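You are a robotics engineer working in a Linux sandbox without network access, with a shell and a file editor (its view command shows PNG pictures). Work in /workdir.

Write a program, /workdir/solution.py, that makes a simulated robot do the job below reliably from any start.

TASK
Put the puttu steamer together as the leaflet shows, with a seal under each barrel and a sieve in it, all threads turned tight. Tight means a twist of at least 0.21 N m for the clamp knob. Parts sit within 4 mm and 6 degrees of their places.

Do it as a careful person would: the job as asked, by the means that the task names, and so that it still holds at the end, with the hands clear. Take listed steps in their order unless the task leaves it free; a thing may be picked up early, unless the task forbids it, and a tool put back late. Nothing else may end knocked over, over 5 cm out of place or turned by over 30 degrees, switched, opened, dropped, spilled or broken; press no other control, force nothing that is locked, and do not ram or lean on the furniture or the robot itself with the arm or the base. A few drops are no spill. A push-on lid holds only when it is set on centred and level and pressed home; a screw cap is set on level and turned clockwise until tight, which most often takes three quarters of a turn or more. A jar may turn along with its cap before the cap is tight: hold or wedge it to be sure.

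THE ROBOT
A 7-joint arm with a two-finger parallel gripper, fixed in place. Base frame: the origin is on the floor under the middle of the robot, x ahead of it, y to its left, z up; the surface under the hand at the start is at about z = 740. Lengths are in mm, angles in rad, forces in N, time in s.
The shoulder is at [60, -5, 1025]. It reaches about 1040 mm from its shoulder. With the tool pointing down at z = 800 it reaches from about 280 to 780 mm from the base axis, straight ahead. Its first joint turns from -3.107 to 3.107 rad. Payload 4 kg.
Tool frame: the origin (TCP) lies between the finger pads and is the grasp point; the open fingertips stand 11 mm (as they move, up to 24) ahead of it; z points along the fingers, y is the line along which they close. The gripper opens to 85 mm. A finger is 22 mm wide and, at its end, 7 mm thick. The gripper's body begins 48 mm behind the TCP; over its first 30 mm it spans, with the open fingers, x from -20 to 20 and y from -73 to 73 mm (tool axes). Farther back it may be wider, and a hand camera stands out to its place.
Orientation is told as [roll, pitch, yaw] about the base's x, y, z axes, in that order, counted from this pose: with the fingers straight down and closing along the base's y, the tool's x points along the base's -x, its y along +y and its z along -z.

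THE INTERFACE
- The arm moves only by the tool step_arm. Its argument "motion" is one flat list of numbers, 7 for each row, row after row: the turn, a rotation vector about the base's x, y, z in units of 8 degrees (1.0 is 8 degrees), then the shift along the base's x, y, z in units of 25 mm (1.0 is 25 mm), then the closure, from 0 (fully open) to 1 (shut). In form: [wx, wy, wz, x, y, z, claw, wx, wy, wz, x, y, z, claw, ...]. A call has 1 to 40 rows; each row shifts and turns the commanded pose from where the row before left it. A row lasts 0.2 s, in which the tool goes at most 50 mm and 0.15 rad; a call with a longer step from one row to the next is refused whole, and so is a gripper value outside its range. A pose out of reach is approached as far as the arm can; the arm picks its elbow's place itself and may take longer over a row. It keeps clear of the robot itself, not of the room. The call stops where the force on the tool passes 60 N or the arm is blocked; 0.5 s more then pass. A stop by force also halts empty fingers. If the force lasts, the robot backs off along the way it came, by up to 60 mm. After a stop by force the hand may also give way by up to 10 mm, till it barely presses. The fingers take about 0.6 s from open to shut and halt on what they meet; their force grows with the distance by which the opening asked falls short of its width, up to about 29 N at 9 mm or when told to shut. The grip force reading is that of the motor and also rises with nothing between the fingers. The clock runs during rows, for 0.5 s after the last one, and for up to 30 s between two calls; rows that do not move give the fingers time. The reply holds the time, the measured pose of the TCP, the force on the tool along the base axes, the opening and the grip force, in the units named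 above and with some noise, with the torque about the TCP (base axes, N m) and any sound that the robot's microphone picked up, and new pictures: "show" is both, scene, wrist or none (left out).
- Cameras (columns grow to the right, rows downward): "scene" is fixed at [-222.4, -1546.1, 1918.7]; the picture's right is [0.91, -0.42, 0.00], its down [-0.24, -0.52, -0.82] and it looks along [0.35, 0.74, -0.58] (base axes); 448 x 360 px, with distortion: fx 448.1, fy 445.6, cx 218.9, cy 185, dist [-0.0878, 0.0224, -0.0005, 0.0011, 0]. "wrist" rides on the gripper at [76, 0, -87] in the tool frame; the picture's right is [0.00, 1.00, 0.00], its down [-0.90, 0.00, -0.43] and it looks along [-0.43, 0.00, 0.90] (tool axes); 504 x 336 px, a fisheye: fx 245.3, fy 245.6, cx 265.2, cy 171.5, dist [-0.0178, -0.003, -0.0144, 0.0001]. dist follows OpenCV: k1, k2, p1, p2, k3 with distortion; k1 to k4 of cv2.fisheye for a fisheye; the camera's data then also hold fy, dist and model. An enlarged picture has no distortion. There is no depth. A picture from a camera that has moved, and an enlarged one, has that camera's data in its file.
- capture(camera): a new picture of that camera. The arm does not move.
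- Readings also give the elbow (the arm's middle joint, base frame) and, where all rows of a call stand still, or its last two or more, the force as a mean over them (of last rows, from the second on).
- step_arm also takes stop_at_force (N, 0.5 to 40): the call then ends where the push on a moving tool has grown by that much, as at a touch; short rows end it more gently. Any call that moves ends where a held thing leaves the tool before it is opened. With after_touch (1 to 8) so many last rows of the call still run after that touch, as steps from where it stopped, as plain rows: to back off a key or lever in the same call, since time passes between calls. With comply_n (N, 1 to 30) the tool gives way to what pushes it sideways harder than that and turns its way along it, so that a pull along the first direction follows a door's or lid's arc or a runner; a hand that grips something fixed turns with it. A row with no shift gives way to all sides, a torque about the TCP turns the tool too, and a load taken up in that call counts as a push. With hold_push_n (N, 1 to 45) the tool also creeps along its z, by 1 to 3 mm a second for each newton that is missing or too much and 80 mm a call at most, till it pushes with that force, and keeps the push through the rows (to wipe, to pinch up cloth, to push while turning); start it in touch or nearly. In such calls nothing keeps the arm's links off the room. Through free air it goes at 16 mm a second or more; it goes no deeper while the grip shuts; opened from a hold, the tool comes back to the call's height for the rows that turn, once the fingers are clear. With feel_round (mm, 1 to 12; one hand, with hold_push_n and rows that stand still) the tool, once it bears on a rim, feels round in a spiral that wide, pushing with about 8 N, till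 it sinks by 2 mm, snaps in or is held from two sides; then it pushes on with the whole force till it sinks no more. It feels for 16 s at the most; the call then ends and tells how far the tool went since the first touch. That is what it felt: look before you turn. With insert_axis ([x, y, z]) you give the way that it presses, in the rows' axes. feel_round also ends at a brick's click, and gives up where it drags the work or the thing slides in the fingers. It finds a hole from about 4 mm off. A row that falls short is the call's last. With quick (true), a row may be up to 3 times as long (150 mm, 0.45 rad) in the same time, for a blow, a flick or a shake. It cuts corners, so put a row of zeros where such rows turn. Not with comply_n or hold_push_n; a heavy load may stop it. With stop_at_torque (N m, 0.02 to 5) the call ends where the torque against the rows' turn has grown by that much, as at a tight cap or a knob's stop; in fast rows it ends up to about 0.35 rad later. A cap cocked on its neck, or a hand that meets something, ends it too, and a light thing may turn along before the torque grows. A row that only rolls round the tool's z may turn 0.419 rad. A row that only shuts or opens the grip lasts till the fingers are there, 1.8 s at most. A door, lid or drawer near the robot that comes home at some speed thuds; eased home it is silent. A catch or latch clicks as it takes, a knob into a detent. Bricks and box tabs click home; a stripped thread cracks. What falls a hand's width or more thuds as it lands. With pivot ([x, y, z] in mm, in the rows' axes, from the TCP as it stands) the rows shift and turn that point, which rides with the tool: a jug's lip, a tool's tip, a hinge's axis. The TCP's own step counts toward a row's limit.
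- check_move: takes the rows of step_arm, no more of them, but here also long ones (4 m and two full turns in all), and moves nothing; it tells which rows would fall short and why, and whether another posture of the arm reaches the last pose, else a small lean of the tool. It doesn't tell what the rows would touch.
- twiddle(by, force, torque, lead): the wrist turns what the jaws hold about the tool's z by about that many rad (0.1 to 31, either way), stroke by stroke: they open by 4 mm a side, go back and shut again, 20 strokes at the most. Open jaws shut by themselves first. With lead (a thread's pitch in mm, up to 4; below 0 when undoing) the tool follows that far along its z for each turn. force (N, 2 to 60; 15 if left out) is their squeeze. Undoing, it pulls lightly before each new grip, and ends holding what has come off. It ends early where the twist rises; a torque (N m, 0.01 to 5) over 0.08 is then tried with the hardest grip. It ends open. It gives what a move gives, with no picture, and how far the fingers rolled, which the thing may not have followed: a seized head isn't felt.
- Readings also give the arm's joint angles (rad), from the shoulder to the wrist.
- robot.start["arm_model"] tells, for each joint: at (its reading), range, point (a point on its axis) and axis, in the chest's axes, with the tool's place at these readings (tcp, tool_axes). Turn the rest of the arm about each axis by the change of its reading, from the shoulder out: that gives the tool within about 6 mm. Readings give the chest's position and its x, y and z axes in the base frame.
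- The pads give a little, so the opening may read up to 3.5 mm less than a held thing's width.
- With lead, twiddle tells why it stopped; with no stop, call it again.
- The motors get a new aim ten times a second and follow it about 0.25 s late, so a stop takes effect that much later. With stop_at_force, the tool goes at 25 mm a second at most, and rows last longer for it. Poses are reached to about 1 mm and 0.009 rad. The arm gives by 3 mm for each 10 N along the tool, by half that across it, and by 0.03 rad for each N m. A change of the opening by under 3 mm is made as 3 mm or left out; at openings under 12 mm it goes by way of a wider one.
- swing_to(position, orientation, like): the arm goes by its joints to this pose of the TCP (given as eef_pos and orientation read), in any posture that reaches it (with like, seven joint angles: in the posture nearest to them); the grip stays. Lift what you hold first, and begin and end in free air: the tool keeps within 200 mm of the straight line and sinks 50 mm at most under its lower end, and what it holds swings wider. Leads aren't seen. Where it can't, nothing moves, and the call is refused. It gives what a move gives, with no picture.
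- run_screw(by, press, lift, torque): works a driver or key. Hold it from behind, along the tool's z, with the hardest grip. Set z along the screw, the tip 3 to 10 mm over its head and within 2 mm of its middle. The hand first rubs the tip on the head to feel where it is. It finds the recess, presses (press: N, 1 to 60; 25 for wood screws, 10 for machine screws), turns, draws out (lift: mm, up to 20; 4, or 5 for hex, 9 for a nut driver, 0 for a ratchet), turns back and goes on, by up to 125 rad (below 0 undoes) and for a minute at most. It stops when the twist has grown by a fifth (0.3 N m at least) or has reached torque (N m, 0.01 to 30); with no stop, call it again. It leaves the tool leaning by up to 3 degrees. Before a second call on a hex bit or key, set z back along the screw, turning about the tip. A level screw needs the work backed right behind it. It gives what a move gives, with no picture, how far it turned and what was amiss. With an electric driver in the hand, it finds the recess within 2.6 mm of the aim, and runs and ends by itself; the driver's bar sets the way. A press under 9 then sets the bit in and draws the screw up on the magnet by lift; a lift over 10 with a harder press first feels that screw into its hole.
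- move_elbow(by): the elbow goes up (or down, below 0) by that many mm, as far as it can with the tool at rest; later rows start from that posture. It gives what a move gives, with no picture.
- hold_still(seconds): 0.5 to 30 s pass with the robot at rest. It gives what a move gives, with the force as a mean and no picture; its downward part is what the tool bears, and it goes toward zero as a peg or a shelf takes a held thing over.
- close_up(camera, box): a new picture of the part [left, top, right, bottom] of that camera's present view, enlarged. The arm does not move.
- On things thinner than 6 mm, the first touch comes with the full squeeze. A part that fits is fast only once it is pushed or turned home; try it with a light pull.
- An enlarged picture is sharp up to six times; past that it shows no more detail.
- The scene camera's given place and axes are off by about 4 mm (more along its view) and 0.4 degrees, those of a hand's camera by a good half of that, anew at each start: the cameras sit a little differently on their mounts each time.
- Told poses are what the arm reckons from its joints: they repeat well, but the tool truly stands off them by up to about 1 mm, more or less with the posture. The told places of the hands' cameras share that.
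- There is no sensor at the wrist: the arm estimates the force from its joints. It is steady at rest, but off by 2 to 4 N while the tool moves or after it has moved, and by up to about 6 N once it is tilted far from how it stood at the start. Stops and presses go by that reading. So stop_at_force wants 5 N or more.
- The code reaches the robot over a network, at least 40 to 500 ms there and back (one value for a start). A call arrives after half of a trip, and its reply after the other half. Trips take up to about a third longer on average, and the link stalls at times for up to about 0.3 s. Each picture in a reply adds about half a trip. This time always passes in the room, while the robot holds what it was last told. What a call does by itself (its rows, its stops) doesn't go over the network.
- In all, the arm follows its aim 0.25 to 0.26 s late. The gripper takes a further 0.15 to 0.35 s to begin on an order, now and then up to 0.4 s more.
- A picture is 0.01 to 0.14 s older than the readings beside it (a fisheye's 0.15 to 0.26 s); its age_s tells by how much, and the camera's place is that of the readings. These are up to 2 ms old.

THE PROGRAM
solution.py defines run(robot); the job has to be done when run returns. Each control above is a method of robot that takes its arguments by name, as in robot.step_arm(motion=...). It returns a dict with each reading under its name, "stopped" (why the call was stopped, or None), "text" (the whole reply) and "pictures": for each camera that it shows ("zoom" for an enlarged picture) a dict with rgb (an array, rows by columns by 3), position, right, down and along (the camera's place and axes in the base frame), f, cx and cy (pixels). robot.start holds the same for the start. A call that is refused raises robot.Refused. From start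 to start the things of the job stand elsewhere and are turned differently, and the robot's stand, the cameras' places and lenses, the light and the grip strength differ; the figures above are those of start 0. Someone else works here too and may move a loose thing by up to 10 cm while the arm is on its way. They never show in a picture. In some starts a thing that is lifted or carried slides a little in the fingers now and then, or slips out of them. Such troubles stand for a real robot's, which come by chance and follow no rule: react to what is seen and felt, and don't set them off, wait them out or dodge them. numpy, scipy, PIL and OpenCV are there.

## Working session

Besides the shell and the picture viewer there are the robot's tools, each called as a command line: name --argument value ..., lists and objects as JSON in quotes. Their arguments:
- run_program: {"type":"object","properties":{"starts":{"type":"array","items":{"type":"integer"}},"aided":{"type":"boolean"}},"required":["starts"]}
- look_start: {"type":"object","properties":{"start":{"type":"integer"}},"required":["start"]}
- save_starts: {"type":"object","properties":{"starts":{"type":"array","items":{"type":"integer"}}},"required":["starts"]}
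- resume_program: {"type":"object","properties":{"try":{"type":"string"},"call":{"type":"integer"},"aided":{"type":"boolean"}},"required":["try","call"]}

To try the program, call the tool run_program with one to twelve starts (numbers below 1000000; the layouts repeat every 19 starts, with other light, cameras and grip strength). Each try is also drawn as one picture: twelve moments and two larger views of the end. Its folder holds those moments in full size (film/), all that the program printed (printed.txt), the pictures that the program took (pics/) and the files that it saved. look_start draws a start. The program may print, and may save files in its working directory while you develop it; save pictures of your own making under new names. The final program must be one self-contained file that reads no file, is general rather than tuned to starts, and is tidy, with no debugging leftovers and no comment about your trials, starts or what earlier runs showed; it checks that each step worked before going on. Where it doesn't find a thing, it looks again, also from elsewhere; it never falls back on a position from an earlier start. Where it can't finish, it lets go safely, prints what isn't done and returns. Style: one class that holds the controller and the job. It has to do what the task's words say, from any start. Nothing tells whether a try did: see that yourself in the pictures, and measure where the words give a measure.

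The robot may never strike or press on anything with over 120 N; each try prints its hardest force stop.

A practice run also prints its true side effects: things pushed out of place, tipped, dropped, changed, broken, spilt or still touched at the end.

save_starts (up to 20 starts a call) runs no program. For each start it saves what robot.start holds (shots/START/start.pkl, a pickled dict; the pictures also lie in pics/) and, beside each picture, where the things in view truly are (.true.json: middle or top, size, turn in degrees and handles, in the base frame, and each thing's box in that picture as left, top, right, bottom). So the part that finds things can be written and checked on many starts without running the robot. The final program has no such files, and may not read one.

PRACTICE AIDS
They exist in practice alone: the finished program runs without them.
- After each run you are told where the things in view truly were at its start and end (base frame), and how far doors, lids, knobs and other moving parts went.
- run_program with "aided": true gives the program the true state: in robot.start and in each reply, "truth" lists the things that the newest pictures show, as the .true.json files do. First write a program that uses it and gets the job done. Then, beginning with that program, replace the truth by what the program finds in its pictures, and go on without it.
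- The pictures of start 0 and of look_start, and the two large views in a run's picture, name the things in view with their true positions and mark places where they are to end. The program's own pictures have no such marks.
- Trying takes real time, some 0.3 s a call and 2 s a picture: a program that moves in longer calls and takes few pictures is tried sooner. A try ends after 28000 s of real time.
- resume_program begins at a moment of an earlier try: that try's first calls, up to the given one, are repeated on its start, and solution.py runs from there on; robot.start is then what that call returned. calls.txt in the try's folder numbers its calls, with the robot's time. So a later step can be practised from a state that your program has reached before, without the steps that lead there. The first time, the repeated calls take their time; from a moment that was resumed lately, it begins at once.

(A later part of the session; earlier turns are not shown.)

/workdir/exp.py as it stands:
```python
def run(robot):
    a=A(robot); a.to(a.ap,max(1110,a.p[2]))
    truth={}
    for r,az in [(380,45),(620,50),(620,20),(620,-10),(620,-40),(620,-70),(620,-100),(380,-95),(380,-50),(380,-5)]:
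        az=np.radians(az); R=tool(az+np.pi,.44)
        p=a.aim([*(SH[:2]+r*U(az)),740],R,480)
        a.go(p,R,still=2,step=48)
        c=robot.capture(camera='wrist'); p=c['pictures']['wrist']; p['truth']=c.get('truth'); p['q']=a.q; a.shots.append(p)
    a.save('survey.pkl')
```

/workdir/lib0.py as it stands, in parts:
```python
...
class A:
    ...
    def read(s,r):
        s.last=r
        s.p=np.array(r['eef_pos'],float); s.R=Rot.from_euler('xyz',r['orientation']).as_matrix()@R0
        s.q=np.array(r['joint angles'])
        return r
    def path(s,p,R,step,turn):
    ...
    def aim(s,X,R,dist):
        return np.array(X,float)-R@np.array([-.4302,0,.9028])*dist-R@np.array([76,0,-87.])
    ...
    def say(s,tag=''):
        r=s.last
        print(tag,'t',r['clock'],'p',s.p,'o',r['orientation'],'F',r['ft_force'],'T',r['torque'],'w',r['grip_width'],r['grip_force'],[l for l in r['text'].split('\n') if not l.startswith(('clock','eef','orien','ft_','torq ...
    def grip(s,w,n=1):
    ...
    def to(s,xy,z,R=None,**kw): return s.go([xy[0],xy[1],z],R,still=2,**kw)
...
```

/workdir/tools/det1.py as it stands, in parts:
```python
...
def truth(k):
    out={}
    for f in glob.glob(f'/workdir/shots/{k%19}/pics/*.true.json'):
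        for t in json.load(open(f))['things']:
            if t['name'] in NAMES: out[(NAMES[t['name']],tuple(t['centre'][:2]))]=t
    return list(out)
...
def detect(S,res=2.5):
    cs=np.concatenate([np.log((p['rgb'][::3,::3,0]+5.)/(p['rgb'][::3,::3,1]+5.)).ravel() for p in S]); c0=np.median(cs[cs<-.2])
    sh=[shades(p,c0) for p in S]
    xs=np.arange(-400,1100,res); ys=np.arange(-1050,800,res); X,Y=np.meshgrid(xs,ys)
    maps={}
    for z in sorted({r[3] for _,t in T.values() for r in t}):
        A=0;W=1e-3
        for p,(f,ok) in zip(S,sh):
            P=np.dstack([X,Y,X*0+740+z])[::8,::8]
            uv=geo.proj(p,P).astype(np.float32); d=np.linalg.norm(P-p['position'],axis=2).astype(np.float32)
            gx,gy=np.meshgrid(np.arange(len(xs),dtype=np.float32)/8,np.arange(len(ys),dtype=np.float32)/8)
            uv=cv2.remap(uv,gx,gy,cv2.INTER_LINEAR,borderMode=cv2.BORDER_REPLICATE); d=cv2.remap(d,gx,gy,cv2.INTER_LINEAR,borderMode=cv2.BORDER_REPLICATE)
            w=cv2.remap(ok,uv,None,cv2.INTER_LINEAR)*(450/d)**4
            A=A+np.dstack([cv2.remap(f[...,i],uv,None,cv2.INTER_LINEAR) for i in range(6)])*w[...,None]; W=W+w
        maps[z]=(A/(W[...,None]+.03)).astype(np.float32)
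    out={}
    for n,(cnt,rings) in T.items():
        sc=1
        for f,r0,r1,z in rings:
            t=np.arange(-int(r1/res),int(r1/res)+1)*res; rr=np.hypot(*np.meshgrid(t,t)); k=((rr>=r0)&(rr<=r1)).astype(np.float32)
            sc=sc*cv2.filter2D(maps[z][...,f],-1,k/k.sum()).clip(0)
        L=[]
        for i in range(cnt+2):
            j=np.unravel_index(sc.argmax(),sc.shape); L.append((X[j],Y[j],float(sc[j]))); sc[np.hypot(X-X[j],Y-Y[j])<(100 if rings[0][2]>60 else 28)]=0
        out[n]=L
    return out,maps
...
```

```bash
mkdir -p /workdir/src; cd /workdir; cat > src/main.py <<'E'
"""Puts the puttu steamer together in the order of its leaflet.

Lengths are in mm, angles in rad. A part's pose is [x, y, z, tilt x, tilt y, turn] of the middle of its foot.
"""
import itertools
from types import SimpleNamespace as Record

import cv2
import numpy as np
from scipy.optimize import least_squares
from scipy.spatial.transform import Rotation

TABLE = 740.0
CRUISE = TABLE + 150.0          # nothing of hand or load travels lower than this
THIRDS = np.arange(3) * 2 * np.pi / 3

# The arm and its hand.
SHOULDER = np.array([60.0, 0.0, 1025.0])
UPPER_ARM, FOREARM, HAND = 420.8, 314.3, 309.5
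DOWN = np.diag([-1.0, 1.0, -1.0])
CAMERA_PLACE = np.array([76.0, 0.0, -87.0])
CAMERA_AXES = np.array([[0.0, 1.0, 0.0], [-0.9028, 0.0, -0.4302], [-0.4302, 0.0, 0.9028]]).T
OPEN = 85.0

# The steamer; heights count from the table.
STUD_CIRCLE, STUD_TOP = 112.7, 103.0
NOZZLE_CIRCLE, NOZZLE_TOP = 53.35, 114.0
LIP_TOP, BARREL_TOP = 79.5, 231.0
THREAD_START, PITCH = 95.9, 1.25
TWIST_ASKED, TWIST_AIMED = 0.21, 0.30

# What a pixel can look like.
MAT, WARM, RED, DARK, METAL, SOLID = range(6)
ALL, NEAR, FAR = 0, 1, -1

# Per part: its size; where the fingers take it (wall: so far off its axis, hold: so high over its foot); the
# height of its foot where it first meets the steamer (entry), where the lowering ends (touch) and in place (seat);
# looks: rings (shade, inner radius, outer radius, height, shift to the camera) by which it is found from afar;
# edges: circles (radius, height, side on which the camera sees it) by which it is measured from nearby.
PARTS = {
    'boiler': Record(
        count=1, radius=101, height=80,
        looks=[(METAL, 86, 96, 77, 0), (SOLID, 0, 80, 77, 0), (MAT, 106, 112, 77, 0)],
        edges=[(84.8, 74.5, ALL), (100.0, 79.0, FAR)]),
    'deck': Record(
        count=1, radius=98, height=30, wall=0, hold=6, width=8, opening=25, entry=103, touch=84, seat=84,
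        looks=[(METAL, 82, 94, 4, 0), (SOLID, 0, 80, 4, 0), (MAT, 103, 110, 4, 0)],
        edges=[(97.5, 4.0, FAR)]),
    'gasket': Record(
        count=1, radius=95, height=9, wall=90.2, hold=3, width=9, opening=30, entry=80, touch=76.5, seat=74.5,
        looks=[(DARK, 88, 92, 4, 0), (MAT, 74, 80, 4, 0), (MAT, 100, 106, 4, 0)],
        edges=[(85.0, 9.0, NEAR), (85.0, 0.0, FAR), (95.0, 9.0, FAR), (95.0, 0.0, NEAR)]),
    'seal': Record(
        count=3, radius=28.2, height=9, wall=24.6, hold=4, width=8, opening=19, entry=114, touch=110, seat=88,
        looks=[(WARM, 23, 28, 4, 0), (MAT, 0, 15, 4, 0), (MAT, 34, 39, 4, 0)],
        edges=[(22.2, 9.0, ALL), (22.2, 0.0, FAR), (28.2, 9.0, FAR), (28.2, 0.0, NEAR)]),
    'barrel': Record(
        count=3, radius=27, height=135, wall=0, hold=107, width=51, opening=70, entry=114, touch=96, seat=96,
        looks=[(WARM, 0, 4, 80, 27), (MAT, 0, 4, 15, 27), (METAL, 22, 26, 135, 0), (SOLID, 0, 20, 135, 0)],
        edges=[(22.3, 135.0, ALL), (25.5, 135.0, FAR)]),
    'lid': Record(
        count=3, radius=29.5, height=31, wall=0, hold=17, width=16, opening=34, entry=231, touch=219, seat=219,
        looks=[(METAL, 14, 26, 15, 0), (DARK, 0, 5, 26, 0), (MAT, 35, 39, 15, 0)],
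        edges=[(27.7, 15.0, ALL), (5.9, 31.0, ALL), (8.0, 15.0, NEAR)]),
    'sieve': Record(
        count=3, radius=21.5, height=104, wall=0, hold=91, width=13, opening=32, entry=231, touch=133, seat=118.5,
        looks=[(METAL, 5, 18, 4, 0), (MAT, 26, 31, 4, 0), (METAL, 0, 3, 98, 0)],
        edges=[(21.5, 3.0, ALL), (4.4, 104.0, ALL)]),
    'knob': Record(
        count=3, radius=15, height=22, wall=0, hold=4, width=30, opening=48, entry=103, touch=95.9, seat=88,
        looks=[(DARK, 0, 11, 15, 0), (MAT, 22, 27, 15, 0)],
        edges=[(13.2, 22.0, ALL), (15.0, 0.0, NEAR)]),
    'weight': Record(
        count=1, radius=11, height=32, wall=0, hold=14, width=22, opening=40, entry=114, touch=96, seat=96,
        looks=[(RED, 0, 6, 26, 0), (MAT, 17, 22, 26, 0)],
        edges=[(7.8, 32.0, ALL), (11.0, 29.0, FAR), (11.0, 18.5, NEAR)]),
}
ORDER = ('gasket', 'deck', 'knob', 'weight', 'seal', 'barrel', 'sieve', 'lid')


class SteamerJob:
    """Finds the parts with the hand's camera, fits them one by one and checks each. Troubles are RuntimeErrors."""

    def __init__(self, robot):
        self.robot = robot
        self.lens = robot.start['pictures']['wrist']
        self.mount = np.zeros(6)        # correction of the camera's told place (mm) and axes (mrad)
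        self.opening = OPEN
        self.read(robot.start)
        self.aim = (self.position, self.rotation)
        self.facing = None              # azimuth of the table's middle
        self.mat_hue = None
        self.boiler = None
        self.leaflet = None
        self.loose = []
        self.load = None
        self.fitted = {kind: [] for kind in ORDER}

    # ---------------------------------------------------------------- geometry

    @staticmethod
    def heading(angle):
        angle = np.asarray(angle, float)
        return np.stack([np.cos(angle), np.sin(angle), 0 * angle], -1)

    @staticmethod
    def up(height):
        return np.array([0.0, 0.0, height])

    @staticmethod
    def turn(vector):
        return Rotation.from_rotvec(vector).as_matrix()

    @staticmethod
    def azimuth(point):
        return np.arctan2(point[1] - SHOULDER[1], point[0] - SHOULDER[0])

    @staticmethod
    def radius(point):
        return np.hypot(point[0] - SHOULDER[0], point[1] - SHOULDER[1])

    @staticmethod
    def fingertip(opening):
        """How far the fingertips stand ahead of the TCP."""
        return np.interp(opening, [0, 15, 30, 45, 60, 85], [24.0, 24.4, 23.5, 21.6, 18.8, 11.0])

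    def orient(self, yaw, lean=0.0, side=0.0):
        """The tool's axes; lean is about the closing line and raises the camera."""
        return self.turn([0, 0, yaw]) @ self.turn([side, lean, 0]) @ DOWN

    def axes(self, pose):
        return self.turn([pose[3], pose[4], 0]) @ self.turn([0, 0, pose[5]])

    def to_polar(self, position, rotation):
        """A tool pose as azimuth, radius, height, yaw from the azimuth, lean and side."""
        hinge = np.cross([0, 0, -1.0], rotation[:, 2])
        size = max(np.linalg.norm(hinge), 1e-12)
        tilt = hinge / size * np.arctan2(size, -rotation[2, 2])
        level = self.turn(-tilt) @ rotation @ DOWN
        yaw = np.arctan2(level[1, 0], level[0, 0])
        side, lean, _ = self.turn([0, 0, -yaw]) @ tilt
        azimuth = self.azimuth(position)
        return np.array([azimuth, self.radius(position), position[2], (yaw - azimuth) % (2 * np.pi), lean, side])

    def from_polar(self, polar):
        azimuth, radius, height, swivel, lean, side = polar
        position = SHOULDER * [1, 1, 0] + radius * self.heading(azimuth) + self.up(height)
        return position, self.orient(azimuth + swivel, lean, side)

    def reachable(self, position, rotation):
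        """Whether the arm, elbow up, gets there with its joints well inside their ranges."""
        wrist = position - HAND * rotation[:, 2] - SHOULDER
        span = np.linalg.norm(wrist)
        if not 258 < span < 720:
            return False
        rise = np.arcsin(wrist[2] / span) + np.arccos((UPPER_ARM**2 + span**2 - FOREARM**2) / (2 * UPPER_ARM * span))
        elbow = UPPER_ARM * (np.cos(rise) * self.heading(np.arctan2(wrist[1], wrist[0])) + self.up(np.sin(rise)))
        forearm = rotation.T @ (wrist - elbow) / FOREARM
        return 0.3 < np.arccos(forearm[2]) < 1.92 and abs(np.arctan2(forearm[1], forearm[0])) < 2.4

    # ---------------------------------------------------------------- what is in the way

    def hand_points(self, opening):
        """Points on the fingers, their links, the wrist and the camera, in the tool's frame."""
        tip, half = self.fingertip(opening), opening / 2
        knuckle = 64 + 9 * opening / OPEN
        profile = [(11, half, tip), (11, half + 7, tip), (11, half + 9, tip - 18), (11, half + 14, tip - 36),
                   (14, half + 28, tip - 48), (16, (half + 28 + knuckle) / 2, (tip - 98) / 2), (20, knuckle, -50),
                   (20, knuckle, -78), (20, 0, -48), (20, 25, -48)]
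        points = [[i * x, j * y, z] for x, y, z in profile for i in (-1, 0, 1) for j in (-1, 1)]
        points += [[45 * np.cos(a), 45 * np.sin(a), -z] for a in np.arange(12) * np.pi / 6
                   for z in (78, 110, 150, 200, 255, 310)]
        points += list(itertools.product((55, 76, 99), (-22, 0, 22), (-70, -115)))
        return np.array(points, float)

    def obstacles(self):
        """The robot's column and all that stands on the table, as upright cylinders (x, y, radius, top)."""
        found = [(*SHOULDER[:2], 75, 360)]
        for thing in self.loose:
            part, place = PARTS[thing.kind], thing.pose[:3]
            found.append((*place[:2], part.radius, part.height))
            if thing.kind == 'deck':
                found += [(*ear[:2], 13, 4) for ear in place + STUD_CIRCLE * self.heading(thing.pose[5] + THIRDS)]
        if self.boiler is not None:
            middle, angle = self.boiler[:3], self.boiler[5]
            found.append((*middle[:2], 101, 88))
            found += [(*stud[:2], 15, 110) for stud in middle + STUD_CIRCLE * self.heading(angle + THIRDS)]
            bearings = angle + np.add.outer([-np.pi / 2, np.pi / 2], [-0.24, 0, 0.24]).ravel()
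            found += [(*handle[:2], 18, 70) for handle in middle + 120 * self.heading(bearings)]
            if self.fitted['deck']:
                found.append((*middle[:2], 76, NOZZLE_TOP))
            for kind in ('weight', 'barrel', 'lid'):
                part = PARTS[kind]
                found += [(*pose[:2], part.radius, part.seat + part.height) for pose in self.fitted[kind]]
        return np.array(found) + [0, 0, 0, TABLE]

    def gaps(self, points, obstacles):
        """The least distance of these points from each obstacle and from the leaflet."""
        beside = np.linalg.norm(points[:, None, :2] - obstacles[:, :2], axis=2) - obstacles[:, 2]
        above = points[:, 2:] - obstacles[:, 3]
        outside = np.hypot(beside.clip(0), above.clip(0))
        gaps = np.where(outside > 0, outside, np.maximum(beside, above)).min(0)
        if self.leaflet is None:
            return gaps
        depth, across, height = ((points - self.leaflet[:3]) @ self.axes(self.leaflet)).T
        faces = [0.45 * height - 0.89 * depth, abs(across) - 213, height - 270, depth - 280]
        return np.append(gaps, np.max(faces, 0).min())

    def lifted(self, position, rotation, floor=CRUISE):
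        """The lowest position, from this one up, at which hand and load are clear of everything."""
        points = self.hand_points(self.opening)
        if self.load:
            reach = STUD_CIRCLE + 13 if self.load.kind == 'deck' else PARTS[self.load.kind].radius
            rim = self.heading(np.arange(24) * np.pi / 12)
            disc = np.vstack([share * reach * rim for share in (0.4, 0.7, 1)])
            points = np.vstack([points, disc @ self.load.axes.T + self.load.foot])
        points = points @ rotation.T + position
        obstacles = self.obstacles()[1:]
        rise = max(0.0, floor - points[:, 2].min())
        while len(obstacles) and rise < 450 and self.gaps(points + self.up(rise), obstacles).min() < 14:
            rise += 8
        return position + self.up(rise)

    def crowding(self, position, rotation, opening, obstacles):
        gaps = self.gaps(self.hand_points(opening) @ rotation.T + position, obstacles)
        return np.sum((22 - gaps).clip(0) ** 2) / 20 + 10 * np.sum((4 - gaps).clip(0))

    # ---------------------------------------------------------------- motion

    def read(self, reply):
        self.reply = reply
        self.position = np.array(reply['eef_pos'], float)
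        self.rotation = Rotation.from_euler('xyz', reply['orientation']).as_matrix() @ DOWN
        return reply

    def here(self):
        """The commanded pose in polar form, its yaw on the branch that the last joint is on."""
        polar = self.to_polar(*self.aim)
        polar[3] += 2 * np.pi * np.round((self.reply['joint angles'][6] + np.pi - polar[3]) / (2 * np.pi))
        return polar

    @staticmethod
    def subdivide(corners, step, turn):
        way = []
        for start, goal in zip(corners, corners[1:]):
            change = goal - start
            length = np.linalg.norm([change[0] * max(start[1], goal[1]), change[1], change[2]])
            angle = np.linalg.norm([change[0] + change[3], change[4], change[5]])
            count = int(np.ceil(max(length / step, angle / turn) - 1e-6))
            way += [start + change * (i + 1) / count for i in range(count)]
        return way

    def follow(self, way, **guard):
        """Moves through polar poses, a row each. Says whether a guard ended it; any other stop is a trouble."""
        poses = [self.from_polar(polar) for polar in way]
        for first in range(0, len(poses), 40):
            rows = []
            for position, rotation in poses[first:first + 40]:
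                rows += [*Rotation.from_matrix(rotation @ self.aim[1].T).as_rotvec() / np.radians(8),
                         *(position - self.aim[0]) / 25, 1 - self.opening / OPEN]
                self.aim = (position, rotation)
            stopped = self.read(self.robot.step_arm(motion=[float(value) for value in rows], **guard))['stopped']
            self.track(bool(stopped), bool(guard))
            if self.load and not self.holding():
                raise RuntimeError(f'the {self.load.kind} left the fingers')
            if stopped and not guard:
                raise RuntimeError(stopped)
            if stopped:
                return True
        return False

    def track(self, stopped, guarded):
        """Keeps the reckoned aim in step with where the arm is."""
        position, rotation = self.aim
        shift = self.position - position
        twist = Rotation.from_matrix(self.rotation @ rotation.T).as_rotvec()
        share = 0.0 if guarded else 0.2
        shift[:2] *= 1 if np.linalg.norm(shift[:2]) > 1.5 else share
        shift[2] *= 1 if stopped or abs(shift[2]) > 1.5 else share
        twist *= 1 if np.linalg.norm(twist) > 0.015 else share
        self.aim = (position + shift, self.turn(twist) @ rotation)

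    def move(self, position, rotation=None, step=30.0, **guard):
        start = self.here()
        goal = self.to_polar(position, self.aim[1] if rotation is None else rotation)
        goal[3] += 2 * np.pi * np.round((start[3] - goal[3]) / (2 * np.pi))
        return self.follow(self.subdivide([start, goal], step, 0.14) + [goal] * (1 if guard else 2), **guard)

    def lower(self, height, force, step=2.0):
        """Goes straight down; says whether it touched something on the way."""
        return self.move(np.append(self.aim[0][:2], height), step=step, stop_at_force=force)

    def rise(self, by):
        self.move(self.aim[0] + self.up(by))

    def travel(self, position, rotation):
        """Goes straight up, across above everything, swinging on a circle short of the leaflet, and straight down."""
        start, goal = self.here(), self.to_polar(position, rotation)
        corners = [start, goal]
        if abs(goal[0] - start[0]) > 0.2 or abs(goal[3:] - start[3:]).max() > 0.3:
            inner = [np.minimum(polar, [np.inf, 540, np.inf, np.inf, np.inf, np.inf]) for polar in corners]
            corners = [start, *inner, goal]
        way = [start.copy(), *self.subdivide(corners, 40, 0.14)]
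        needed = [self.lifted(*self.from_polar(polar * [1, 1, 0, 1, 1, 1]))[2] for polar in way]
        for polar, least in zip(way, needed):
            polar[2] = max(polar[2], *needed)
            while polar[2] > least + 8 and not self.reachable(*self.from_polar(polar)):
                polar[2] -= 8
        self.follow(self.subdivide([start, *way, goal], 41 if self.load else 48, 0.145) + [goal] * 2)

    def set_fingers(self, opening):
        self.opening = opening
        self.read(self.robot.step_arm(motion=[0.0] * 6 + [1 - opening / OPEN]))
        return self.reply['grip_width']

    def holding(self):
        return abs(self.reply['grip_width'] - PARTS[self.load.kind].width) < 4.5

    def release(self, opening):
        self.load = None
        self.set_fingers(opening)

    # ---------------------------------------------------------------- the camera

    def camera(self, picture):
        left, _, right = np.linalg.svd(np.array([picture['right'], picture['down'], picture['along']]).T)
        axes = left @ right
        return picture['position'] + axes @ self.mount[:3], axes @ self.turn(self.mount[3:] / 1000)

    def project(self, picture, points):
        origin, axes = self.camera(picture)
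        rays = (points - origin) @ axes
        if picture.get('model') != 'fisheye':
            return rays[..., :2] / rays[..., 2:] * picture['f'] + [picture['cx'], picture['cy']]
        off_axis = np.maximum(np.hypot(rays[..., :1], rays[..., 1:2]), 1e-9)
        angle = np.minimum(np.arctan2(off_axis, rays[..., 2:]), 1.4)
        bent = angle * np.polyval([*picture['dist'][::-1], 1], angle**2)
        return rays[..., :2] / off_axis * bent * [picture['f'], picture['fy']] + [picture['cx'], picture['cy']]

    @staticmethod
    def sample(image, pixels):
        grid = pixels.reshape(-1, pixels.shape[-2], 2).astype(np.float32)
        return cv2.remap(image, grid, None, cv2.INTER_LINEAR).reshape(pixels.shape[:-1] + image.shape[2:])

    def snap(self):
        return self.robot.capture(camera='wrist')['pictures']['wrist']

    def zoom(self, points):
        """An enlarged picture that holds these points, or the whole picture if they fill much of it."""
        right, down, along = (self.rotation @ CAMERA_AXES).T
        view = dict(self.lens, position=self.position + self.rotation @ CAMERA_PLACE, right=right, down=down, along=along)
        pixels = self.project(view, points)
        middle, half = (pixels.max(0) + pixels.min(0)) / 2, max(np.ptp(pixels, axis=0).max() / 2, 36)
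        size = self.lens['rgb'].shape[1::-1]
        box = np.clip([middle - half, middle + half], 0, size)
        if half > 135 or np.ptp(box, axis=0).min() < 20:
            return self.snap()
        return self.robot.close_up(camera='wrist', box=[float(value) for value in box.ravel()])['pictures']['zoom']

    def view_pose(self, target, distance, swivel=np.pi, lean=0.0):
        """A clear, reachable pose from which the camera looks at the target; it slants outward if it has to."""
        azimuth = self.azimuth(target)
        for slant in (0, 0.1, -0.1, 0.2, -0.2, 0.3, 0.45, 0.6):
            rotation = self.turn(slant * self.heading(azimuth - np.pi / 2)) @ self.orient(azimuth + swivel, lean)
            for extra in (0, 30, 60, 100, 150):
                position = target - rotation @ (CAMERA_PLACE + (distance + extra) * CAMERA_AXES[:, 2])
                clear = self.lifted(position, rotation, TABLE + 50)[2] == position[2]
                if clear and self.reachable(position, rotation):
                    return position, rotation
        return None

    # ---------------------------------------------------------------- finding things from afar

    @staticmethod
    def hue(rgb):
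        return np.log((rgb[..., 0] + 5.0) / (rgb[..., 1] + 5.0))

    def shades(self, picture):
        """How much each pixel looks like each shade; the last layer marks pixels that the open hand leaves free."""
        def ramp(values, none, full):
            return np.clip((values - none) / (full - none), 0, 1)

        rgb = cv2.GaussianBlur(picture['rgb'].astype(np.float32), (0, 0), 0.6)
        rows, columns = np.indices(rgb.shape[:2])
        u, v = abs(columns - picture['cx']) / picture['f'], (rows - picture['cy']) / picture['fy']
        fingers = np.interp(u, [0.27, 0.28, 0.46, 0.6, 0.8, 1], [0.4, 0.12, 0.12, 0.3, 0.3, 0.5])
        free = (np.hypot(u, v) < 1) & (v < fingers)
        hue, light = self.hue(rgb), rgb[..., 1]
        mat, warm = ramp(hue / self.mat_hue, 0.3, 0.7), ramp(hue, 0.15, 0.35)
        weight = (mat * free).astype(np.float32)
        mat_light = (cv2.GaussianBlur(weight * light, (0, 0), 20) + 1) / (cv2.GaussianBlur(weight, (0, 0), 20) + 0.01)
        grey = (1 - mat) * (1 - warm)
        layers = [mat, warm, ramp(hue, 0.5, 0.8), grey * ramp(light / mat_light, 0.85, 0.65),
                  grey * ramp(light / mat_light, 0.5, 0.7), 1 - mat, free]
        return [layer.astype(np.float32) for layer in layers]

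    def chart(self, views, grid, shade, height, shift=0):
        """A shade over a level grid, as a mean over the views; near views count more."""
        total, weights = 0.0, 0.03
        coarse = cv2.resize(grid, None, fx=0.125, fy=0.125, interpolation=cv2.INTER_AREA) + self.up(height)
        for picture, shades in views:
            sight = picture['position'] - coarse
            toward = sight * [1, 1, 0] / (np.linalg.norm(sight[..., :2], axis=2, keepdims=True) + 1e-6)
            pixels = cv2.resize(self.project(picture, coarse + shift * toward), grid.shape[1::-1])
            weight = (450 / np.linalg.norm(sight, axis=2)) ** 4
            if shift:
                weight = weight * np.clip(np.linalg.norm(sight[..., :2], axis=2) / 100 - 0.7, 0, 1)
            weight = cv2.resize(weight, grid.shape[1::-1]) * self.sample(shades[-1], pixels)
            total, weights = total + weight * self.sample(shades[shade], pixels), weights + weight
        return (total / weights).astype(np.float32)

    def grid(self, pitch):
        steps = (np.arange(int(2000 / pitch) // 8 * 8) + 0.5) * pitch - 1000
        x, y = np.meshgrid(SHOULDER[0] + steps, SHOULDER[1] + steps)
        return np.dstack([x, y, np.full_like(x, TABLE)])

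    def best_match(self, chart, grid, poses, pattern):
        """The pose (x, y, turn) at which groups of points (shade, height, points) agree best with the charts."""
        score = 1.0
        for shade, height, points in pattern:
            spots = poses[:, :1] + 1j * poses[:, 1:2] + np.exp(1j * poses[:, 2:]) * np.ravel(points)
            cells = (np.dstack([spots.real, spots.imag]) - grid[0, 0, :2]) / (grid[0, 1, 0] - grid[0, 0, 0])
            cells = np.clip(np.round(cells).astype(int), 0, len(grid) - 1)
            score = score * (0.05 + chart(shade, height)[cells[..., 1], cells[..., 0]].mean(1))
        x, y, angle = poses[np.argmax(score)]
        return np.array([x, y, TABLE, 0, 0, angle]), np.max(score)

    def detect(self, pictures):
        """Updates the boiler, the leaflet and the loose parts; returns the kinds of which some are missing."""
        pitch = 2.5
        grid, views, charts = self.grid(pitch), [(picture, self.shades(picture)) for picture in pictures], {}

        def chart(shade, height, shift=0):
            if (shade, height, shift) not in charts:
                charts[shade, height, shift] = self.chart(views, grid, shade, height, shift)
            return charts[shade, height, shift]

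        def away(pose):
            return np.hypot(grid[..., 0] - pose[0], grid[..., 1] - pose[1])

        self.loose, missing, taken = [], [], []
        for kind, part in PARTS.items():
            wanted = part.count - len(self.fitted.get(kind, []))
            score = np.ones(grid.shape[:2], np.float32)
            for shade, inner, outer, height, shift in part.looks if wanted else []:
                steps = np.arange(-int(outer / pitch), int(outer / pitch) + 1) * pitch
                distance = np.hypot(*np.meshgrid(steps, steps))
                ring = ((inner <= distance) & (distance <= outer)).astype(np.float32)
                score *= cv2.filter2D(chart(shade, height, shift), -1, ring / ring.sum()).clip(0)
            for pose, radius in taken:
                score[away(pose) < radius + part.radius - 5] = 0
            for _ in range(wanted):
                cell = np.unravel_index(score.argmax(), score.shape)
                if score[cell] < (0.5 if kind in ('knob', 'sieve') else 0.25):
                    missing.append(kind)
                    break
                pose = np.append(grid[cell], [0, 0, 0])
                self.loose.append(Record(kind=kind, pose=pose, score=score[cell]))
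                taken.append((pose, part.radius))
                score[away(pose) < 2 * part.radius - 5] = 0

        lugs = STUD_CIRCLE * np.exp(1j * THIRDS)[:, None] + [-6, 6, -7j, 7j]
        handles = np.array([[128j], [-128j]]) + np.arange(-24, 25, 8)
        patterns = {'boiler': [(METAL, 77, lugs), (DARK, 60, handles)], 'deck': [(METAL, 4, lugs)]}
        for thing in self.loose:
            if thing.kind in patterns:
                poses = np.array([[*thing.pose[:2], angle] for angle in np.arange(0, 2 * np.pi, 0.01)])
                thing.pose = self.best_match(chart, grid, poses, patterns[thing.kind])[0]
        if 'boiler' not in missing:
            self.boiler = self.loose.pop(0).pose
            self.find_leaflet(chart, grid)
        return missing

    def find_leaflet(self, chart, grid):
        """The leaflet stands behind the boiler: finds the middle and the direction of its lower edge."""
        azimuth = self.azimuth(self.boiler)
        edge, ends = 1j * np.linspace(-200, 200, 15), np.array([[-1j], [1j]])
        pattern = [(SOLID, 4, edge + 8), (MAT, 4, edge - 8), (SOLID, 4, 202 * ends + [8, 16]), (MAT, 4, 222 * ends + [0, 8])]
        tried = [(*(self.boiler[:3] + self.turn([0, 0, azimuth]) @ [behind, beside, 0])[:2], azimuth + angle)
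                 for behind in range(110, 420, 8) for beside in range(-300, 301, 10) for angle in [0]]
        poses = (np.array(tried)[:, None] + np.outer(np.arange(-0.7, 0.71, 0.035), [0, 0, 1])).reshape(-1, 3)
        pose, score = self.best_match(chart, grid, poses, pattern)
        if score > 0.3:
            self.leaflet = pose

    def overview(self, azimuth, radius):
        """A picture straight down from high above."""
        target = SHOULDER * [1, 1, 0] + radius * self.heading(azimuth) + self.up(TABLE)
        rotation = self.orient(azimuth + np.pi, 0.44)
        goal = self.to_polar(target - rotation @ (CAMERA_PLACE + 480 * CAMERA_AXES[:, 2]), rotation)
        start = self.here()
        if start[2] < goal[2] - 30 and self.boiler is not None:
            self.travel(*self.from_polar(goal))
        else:
            raised = np.maximum(start, [-np.inf, 0, goal[2], -np.inf, -np.inf, -np.inf])
            self.follow(self.subdivide([start, raised, goal], 48, 0.145) + [goal] * 2)
        return self.snap()

    def survey(self):
        """Looks the whole table over, and again from other places while something is missing."""
        self.opening = OPEN
        pictures = []
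        if self.facing is None:
            self.facing, grid = self.azimuth(self.position), self.grid(25)
            for _ in range(2):
                pictures.append(self.overview(self.facing, 330))
                hues = self.hue(np.array([picture['rgb'] for picture in pictures]))
                self.mat_hue = np.median(hues[hues < -0.2])
                mat = self.chart([(picture, self.shades(picture)) for picture in pictures], grid, MAT, 0)
                self.facing = self.azimuth(grid[mat > 0.8].mean(0))
        else:
            pictures.append(self.overview(self.facing, 330))
        for stations in ([(0.8, 300), (0.85, 630), (0.28, 650), (-0.28, 650), (-0.85, 630), (-0.8, 300)],
                         [(-1.15, 480), (-0.55, 480), (0, 250), (0, 520), (0.55, 480), (1.15, 480)]):
            pictures += [self.overview(self.facing + angle, radius) for angle, radius in stations]
            missing = self.detect(pictures)
            if not missing:
                break
        if 'boiler' in missing:
            raise RuntimeError('the boiler is not to be seen')
        return pictures

    # ---------------------------------------------------------------- measuring from nearby

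    def circle(self, radius, height, side=ALL, middle=(0, 0, 0)):
        """Rows of point, outward normal and side along a level circle."""
        count = int(np.clip(4 * radius, 24, 120))
        normals = self.heading(np.arange(count) * 2 * np.pi / count)
        return np.column_stack([radius * normals + middle + self.up(height), normals, np.full(count, side)])

    def outline(self, kind):
        if kind == 'stud':
            return self.circle(2.9, STUD_TOP)
        if kind == 'nozzle':
            return np.vstack([self.circle(5.45, NOZZLE_TOP), self.circle(19.5, NOZZLE_TOP)])
        rows = [self.circle(*edge) for edge in PARTS[kind].edges]
        if kind == 'deck':
            rows += 2 * [self.circle(5.45, 30, ALL, hole) for hole in NOZZLE_CIRCLE * self.heading(THIRDS + np.pi / 3)]
        if kind == 'boiler':
            rows += [[*self.turn([0, 0, angle]) @ [along, 10 * side, 76], *self.heading(angle + side * np.pi / 2), ALL]
                     for angle in THIRDS for side in (-1, 1) for along in np.linspace(106, 122, 12)]
        return np.vstack(rows)

    def fit(self, picture, outline, pose, spans, slack):
        """Fits an outline to the picture's edges: a search within spans of the pose, then least squares with the
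        pose's likely errors (slack). Returns the pose and the share of the outline that lies on an edge."""
        pose, spans, slack = (np.array(values, float) for values in (pose, spans, slack))
        origin, axes = self.camera(picture)[0], self.axes(pose)
        facing = np.sum((outline[:, 3:6] @ axes.T) * (origin - pose[:3] - outline[:, :3] @ axes.T), 1)
        outline = outline[outline[:, 6] * facing >= 0]

        def pixels(at):
            return self.project(picture, outline[:, :3] @ self.axes(at).T + at[:3])

        def across(at):
            tangents = np.cross([0, 0, 1], outline[:, 3:6])
            along = self.project(picture, (outline[:, :3] + 0.1 * tangents) @ self.axes(at).T + at[:3]) - pixels(at)
            return along[:, ::-1] * [1, -1] / np.linalg.norm(along, axis=1, keepdims=True)

        rgb = picture['rgb'].astype(np.float32)
        seen = np.all((pixels(pose) > 4) & (pixels(pose) < np.array(rgb.shape[1::-1]) - 5), 1)
        if seen.sum() < 12:
            return pose, 0.0
        outline = outline[seen]
        scale = picture['f'] / np.median((outline[:, :3] @ axes.T + pose[:3] - origin) @ self.camera(picture)[1][:, 2])

        def step_heights(places, normals, width):
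            """How much the colour changes across an edge at these pixels, as a share of the brightness."""
            smooth = cv2.GaussianBlur(rgb, (0, 0), 0.7 * width)
            ahead, behind = (self.sample(smooth, places + sign * width * normals) for sign in (1, -1))
            change = np.linalg.norm(ahead - behind, axis=-1) * (ahead.any(-1) & behind.any(-1))
            return change, change / (np.linalg.norm(ahead + behind, axis=-1) / 2 + 25)

        best, lever = pose.copy(), np.linalg.norm(outline[:, :2], axis=1).max()
        units = np.array([1, 1, 1, lever, lever, lever])
        reach = spans * units
        while reach.max() > 0.6:
            pitch = reach.max() / {1: 30, 2: 12}.get(np.count_nonzero(reach), 6)
            steps = [np.arange(-np.ceil(span / pitch), np.ceil(span / pitch) + 1) * pitch for span in reach]
            tries = np.array(list(itertools.product(*steps))) / units
            turned = {tuple(angles): outline[:, :3] @ self.axes(best + [0, 0, 0, *angles]).T
                      for angles in np.unique(tries[:, 3:], axis=0)}
            places = self.project(picture, np.array([turned[tuple(t[3:])] + best[:3] + t[:3] for t in tries]))
            contrast = step_heights(places, across(best), max(1.0, 0.6 * pitch * scale))[1]
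            best += tries[np.argmax(np.mean(contrast / (contrast + 0.15), 1))]
            reach = (spans > 0) * 1.5 * pitch * (pitch > 0.45)

        free, share = slack > 0, 0.0
        for window in (1.5, 0.9, 0.7):
            normals, offsets = across(best), np.linspace(-1, 1, 41) * max(window * scale, 2.0)
            places = pixels(best)[:, None] + offsets[:, None] * normals[:, None]
            change, contrast = step_heights(places, normals[:, None], max(0.9, 0.25 * scale))
            peak, rows = change.argmax(1), np.arange(len(outline))
            found = (contrast[rows, peak] > 0.06) & (peak > 0) & (peak < 40)
            edges, grain = places[rows, peak], max(0.2 * scale, 0.35)

            def misfit(values):
                at = best.copy()
                at[free] = values
                return np.sum((pixels(at) - edges) * normals, 1)[found] / grain

            def residuals(values):
                errors = misfit(values)
                return np.append(np.sign(errors) * np.sqrt(np.log1p(errors**2)), 2 * (values - pose[free]) / slack[free])

            best[free] = least_squares(residuals, best[free], x_scale=slack[free]).x
            share = np.sum(abs(misfit(best[free])) < 1.7) / len(outline)
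        return best, share

    def measure(self, kind, pose, spans, slack):
        """Takes a close picture of a thing that is about at this pose and fits its outline."""
        outline = self.outline(kind)
        points = outline[:, :3] @ self.axes(pose).T + pose[:3]
        margins = (np.array(spans[:3]) + 3) * np.vstack([np.eye(3), -np.eye(3)])
        picture = self.zoom((points[:, None] + margins).reshape(-1, 3))
        return (*self.fit(picture, outline, pose, spans, slack), picture)

    def calibrate(self):
        """Finds how the camera sits on its mount from views of the deck's three holes."""
        deck = self.choose('deck')
        holes = NOZZLE_CIRCLE * self.heading(THIRDS + np.pi / 3) + self.up(30)
        sights = []
        for distance, swivel, lean in ((250, np.pi, 0.44), (180, 2.1, 0), (180, 0.9, 0), (330, 2.4, 0),
                                       (200, np.pi, -0.3), (180, 4.1, 0), (180, 5.3, 0)):
            view = self.view_pose(deck.pose[:3] + self.up(30), distance, swivel, lean)
            if view is None:
                continue
            self.travel(*view)
            pose, share, picture = self.measure('deck', deck.pose, [12, 12, 0, 0, 0, 0.06], [20, 20, 5, 0.02, 0.02, 1])
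            if share < 0.45:
                raise RuntimeError('the deck is not where it was')
            sights.append((picture, self.project(picture, holes @ self.axes(pose).T + pose[:3])))
        if len(sights) < 4:
            raise RuntimeError('too few views of the deck are free')

        def residuals(values):
            self.mount = values[:6]
            points = holes @ self.turn([0, 0, values[8]]).T + [*values[6:8], TABLE + values[9]]
            errors = [(self.project(picture, points) - seen).ravel() / picture['f'] * 1000 for picture, seen in sights]
            return np.concatenate([*errors, values[:6] / [3, 3, 3, 5, 5, 5], values[9:] / 0.7])

        result = least_squares(residuals, [0, 0, 0, 0, 0, 0, *deck.pose[[0, 1, 5]], 0], loss='soft_l1', f_scale=2)
        if np.sqrt(np.mean(residuals(result.x) ** 2)) > 4:
            self.mount = np.zeros(6)
            raise RuntimeError('the views of the deck disagree')

    def measure_boiler(self):
        """Finds the boiler's middle and the direction of its studs from right above."""
        self.opening = OPEN
        self.travel(*self.view_pose(self.boiler[:3] + self.up(LIP_TOP), 290, lean=0.3))
        pose, share, picture = self.measure('boiler', self.boiler, [8, 8, 0, 0, 0, 0.05], [10, 10, 1, 0, 0, 1])
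        if share < 0.35:
            raise RuntimeError('the boiler is not where it was')
        self.boiler = pose
        return picture

    # ---------------------------------------------------------------- taking and setting down

    def choose(self, kind):
        things = [thing for thing in self.loose if thing.kind == kind]
        if not things:
            raise RuntimeError(f'no {kind} is to be seen')
        return min(things, key=lambda thing: self.radius(thing.pose))

    def grasp_position(self, kind, foot, rotation, side):
        """Where the TCP is when the pads' ends hold a part that has its foot there."""
        part, slope = PARTS[kind], np.arccos(min(1.0, -rotation[2, 2]))
        pinch = foot + side * part.wall * rotation[:, 1] + self.up(part.hold + 8 * np.cos(slope) + 11 * np.sin(slope))
        return pinch - (self.fingertip(part.width) - 8) * rotation[:, 2]

    def plan_grasp(self, thing):
        """The tool's axes, and the side for a ring, that keep the hand most upright and clear of the neighbours."""
        part, foot, obstacles = PARTS[thing.kind], thing.pose[:3], self.obstacles()
        obstacles = obstacles[np.linalg.norm(obstacles[:, :2] - foot[:2], axis=1) > 1]
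        swivels = np.arange(0.8, 5.5, 0.13)
        if thing.kind == 'deck':
            swivels = (thing.pose[5] + np.pi - self.azimuth(foot) + np.add.outer(THIRDS, [-0.2, 0, 0.2]).ravel()) % (2 * np.pi)
        best = (np.inf, None, None)
        for lean in (0, 0.1, -0.1, 0.2, -0.2, 0.3, -0.3, 0.4, -0.4, 0.5, 0.6, 0.7, 0.8, 0.9, 1.0):
            awkward = 40 * abs(lean) + (100 if thing.kind == 'knob' else 5) * (lean != 0)
            for swivel, side in itertools.product(swivels if awkward < best[0] else [], (-1, 1) if part.wall else (0,)):
                rotation = self.orient(self.azimuth(foot) + swivel, lean)
                position = self.grasp_position(thing.kind, foot, rotation, side)
                if self.reachable(position, rotation) and self.reachable(position + self.up(CRUISE - foot[2]), rotation):
                    cost = awkward + 2 * abs(swivel - np.pi) + self.crowding(position, rotation, part.opening, obstacles)
                    best = min(best, (cost, rotation, side), key=lambda plan: plan[0])
        if best[1] is None:
            raise RuntimeError(f'the {thing.kind} is out of reach')
        return best[1:]

    def pick(self, thing):
        kind, part = thing.kind, PARTS[thing.kind]
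        rotation, side = self.plan_grasp(thing)
        clearance = self.up(part.height - part.hold + 38)
        self.opening = part.opening
        self.travel(self.grasp_position(kind, thing.pose[:3], rotation, side) + clearance, rotation)
        turns = kind == 'deck'
        pose, share, _ = self.measure(kind, thing.pose, [8, 8, 0, 0, 0, 0.06 * turns], [10, 10, 0, 0, 0, turns])
        if share < 0.4:
            raise RuntimeError(f'the {kind} is not where it was')
        position = self.grasp_position(kind, pose[:3], rotation, side)
        self.move(position + self.up(part.height - part.hold + 12), rotation)
        if self.lower(position[2], 9, step=5):
            raise RuntimeError(f'the fingers met something on their way to the {kind}')
        if abs(self.set_fingers(0) - part.width) > 4:
            self.set_fingers(part.opening)
            raise RuntimeError(f'the fingers missed the {kind}')
        foot = self.rotation.T @ (pose[:3] - self.position)
        foot[1] = -side * part.wall
        self.loose.remove(thing)
        self.load = Record(kind=kind, foot=foot, axes=self.rotation.T @ self.axes(pose), origin=pose,
                           grasp=(position, rotation), lean=self.to_polar(position, rotation)[4])
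        self.move(position + self.up(12), step=6)

    def load_pose(self):
        """Where the held part is taken to be."""
        axes = self.rotation @ self.load.axes
        return np.array([*self.position + self.rotation @ self.load.foot, -axes[1, 2], axes[0, 2],
                         np.arctan2(axes[1, 0], axes[0, 0])])

    def measure_load(self):
        """Sees how the part sits in the fingers."""
        kind = self.load.kind
        turns = kind == 'deck'
        span = 14 if kind == 'gasket' else 5
        pose, share, _ = self.measure(kind, self.load_pose(), [span, span, 0, 0, 0, 0.06 * turns], [5, 5, 0, 0, 0, turns])
        if share > 0.3:
            self.load.foot = self.rotation.T @ (pose[:3] - self.position)
            self.load.axes = self.rotation.T @ self.axes(pose)

    def plan_placing(self, seat):
        """The tool's axes that keep the hand clear of the steamer's other parts when the load is at its seat."""
        kind, part = self.load.kind, PARTS[self.load.kind]
        swivels = np.arange(0.8, 5.5, 0.13)
        if kind == 'deck':
            offset = self.load_pose()[5] - self.azimuth(self.position) - self.to_polar(self.position, self.rotation)[3]
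            swivels = (seat[5] - offset - self.azimuth(seat) + THIRDS) % (2 * np.pi)
        obstacles, plans = self.obstacles(), []
        for swivel in swivels:
            rotation = self.orient(self.azimuth(seat) + swivel, self.load.lean)
            position = np.append(seat[:2], TABLE + part.touch) - rotation @ self.load.foot
            if self.reachable(position, rotation) and self.reachable(self.lifted(position, rotation), rotation):
                cost = 4 * abs(swivel - np.pi) + self.crowding(position, rotation, part.width + 12, obstacles)
                plans.append((cost, rotation))
        if not plans:
            raise RuntimeError(f'the place of the {kind} is out of reach')
        return min(plans, key=lambda plan: plan[0])[1]

    def sight_seat(self, seat, rotation):
        """Carries the load to where the camera sees past it onto what it goes on, and measures that."""
        part = PARTS[self.load.kind]
        mark, top, size = {'gasket': ('boiler', LIP_TOP, 0), 'deck': (None, STUD_TOP, 0), 'knob': ('stud', STUD_TOP, 8),
                           'weight': ('deck', NOZZLE_TOP, 8), 'seal': ('nozzle', NOZZLE_TOP, 20),
                           'barrel': ('nozzle', NOZZLE_TOP, 20)}.get(self.load.kind, ('barrel', BARREL_TOP, 26))
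        position = self.lifted(np.append(seat[:2], TABLE + top + 25) - rotation @ self.load.foot, rotation)
        if size:
            forward = np.cross(rotation[:, 1], [0, 0, -1.0])
            camera = rotation @ (CAMERA_PLACE - self.load.foot)
            drop = (position + rotation @ self.load.foot)[2] - TABLE - top
            past = camera @ forward + (part.radius + 2 - camera @ forward) * (1 + drop / camera[2]) + size
            position = self.lifted(position - max(past, 0) * forward, rotation)
        self.travel(position, rotation)
        if mark is None:
            return seat
        expected = seat.copy()
        expected[2] = TABLE + (PARTS[mark].seat if mark in ORDER else 0)
        turns = mark in ('boiler', 'deck')
        span = 2.5 if mark == 'stud' else 6
        pose, share, _ = self.measure(mark, expected, [span, span, 0, 0, 0, 0.03 * turns], [3, 3, 0, 0, 0, 0.1 * turns])
        if share < 0.25:
            raise RuntimeError(f'the {mark} is not where it was')
        return np.array([*pose[:2], seat[2], 0, 0, pose[5]])

    def foot_height(self):
        return self.load_pose()[2] - TABLE

    def insert(self, seat):
        """Lowers the load into its place by feel; returns that place as measured."""
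        kind, part = self.load.kind, PARTS[self.load.kind]
        rotation = self.plan_placing(seat)
        for _ in range(3):
            seat = self.sight_seat(seat, rotation)
            self.measure_load()
            if kind == 'deck':
                held = rotation @ self.load.axes
                miss = (seat[5] - np.arctan2(held[1, 0], held[0, 0]) + np.pi / 3) % (2 * np.pi / 3) - np.pi / 3
                rotation = self.turn([0, 0, miss]) @ rotation
            level = np.append(seat[:2], TABLE) - rotation @ self.load.foot
            self.move(np.append(level[:2], self.aim[0][2]), rotation)
            self.move(level + self.up(part.entry + 7), rotation, step=20)
            if kind == 'sieve':
                if not self.lower(level[2] + part.entry - 8, 6):
                    self.lower(level[2] + part.touch, 6, step=5)
                    return seat
            else:
                self.lower(level[2] + part.touch - 4, 7)
                if kind == 'knob' and self.foot_height() > part.touch + 2:
                    self.screw(1.5, hold_push_n=5)
                if self.foot_height() < part.touch + 2:
                    return seat
            print(f'the {kind} did not go in: foot at {self.foot_height():.1f}')
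        raise RuntimeError(f'the {kind} does not go into its place')

    def put_back(self):
        load = self.load
        position, rotation = load.grasp
        self.travel(position + self.up(25), rotation)
        self.lower(position[2] - 6, 6)
        self.release(PARTS[load.kind].opening)

    def confirm(self, kind, seat):
        """Draws the hand back and sees whether the part sits at its seat."""
        part = PARTS[kind]
        self.rise(TABLE + part.seat + part.height + 45 + self.fingertip(self.opening) - self.position[2])
        turns = kind == 'deck'
        pose, share, _ = self.measure(kind, seat, [0, 0, 6, 0, 0, 0], [1, 1, 10, 0, 0, 0.1 * turns])
        return pose

    # ---------------------------------------------------------------- the knobs

    def screw(self, angle, **guard):
        """Turns the hand clockwise, following the thread; returns how far it turned."""
        start = self.here()
        before = self.to_polar(self.position, self.rotation)[3]
        sink = 0 if 'hold_push_n' in guard else PITCH * angle / (2 * np.pi)
        self.follow(self.subdivide([start, start - [0, 0, sink, angle, 0, 0]], 30, 0.24), **guard)
        turned = before - self.to_polar(self.position, self.rotation)[3]
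        turned = (turned + 0.3) % (2 * np.pi) - 0.3
        if self.load:
            self.load.turned = getattr(self.load, 'turned', 0) + turned
        return turned

    def wind_back(self, place, foot, angle):
        """Opens, turns back so far that a stroke of this angle fits, and takes the knob again."""
        self.release(PARTS['knob'].width + 12)
        start = self.here()
        goal = self.to_polar(self.grasp_position('knob', np.append(place[:2], TABLE + foot), DOWN, 0), DOWN)
        goal[3] = start[3] + max(0.0, angle - 2.8 - self.reply['joint angles'][6])
        self.follow(self.subdivide([start, goal], 30, 0.4) + [goal])
        if abs(self.set_fingers(0) - PARTS['knob'].width) > 4:
            raise RuntimeError('the knob is not on its stud')

    def run_down(self, seat):
        """Turns a knob that has just been set on its stud down to about a millimetre over the deck."""
        left = (THREAD_START - PARTS['knob'].seat - 1) / PITCH * 2 * np.pi - getattr(self.load, 'turned', 0)
        while left > 0.3:
            stroke = min(left, 5.5)
            self.wind_back(seat, PARTS['knob'].seat + 1 + left * PITCH / (2 * np.pi), stroke)
            turned = self.screw(stroke, stop_at_torque=0.25)
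            left -= turned
            if turned < stroke - 0.5:
                print('run down stopped', left)
        self.release(PARTS['knob'].opening)

    def twist(self, count):
        """The mean of several readings of the torque about the upright."""
        return np.mean([self.read(self.robot.hold_still(seconds=0.5))['torque'][2] for _ in range(count)])

    def tighten(self):
        for lap in range(3):
            for seat in self.fitted['knob']:
                self.opening = PARTS['knob'].opening
                rotation = self.orient(self.azimuth(seat) + 5.4)
                position = self.grasp_position('knob', seat[:3], rotation, 0)
                self.travel(position + self.up(30), rotation)
                self.lower(position[2], 9, step=5)
                rest = self.twist(8)
                self.set_fingers(0)
                log = [round(rest, 2), round(self.twist(4), 2)]
                total = 0
                while total < 4.5:
                    total += self.screw(0.25 if lap == 0 else 0.08)
                    felt = self.twist(3) - rest
                    log.append((round(total, 2), round(felt, 2)))
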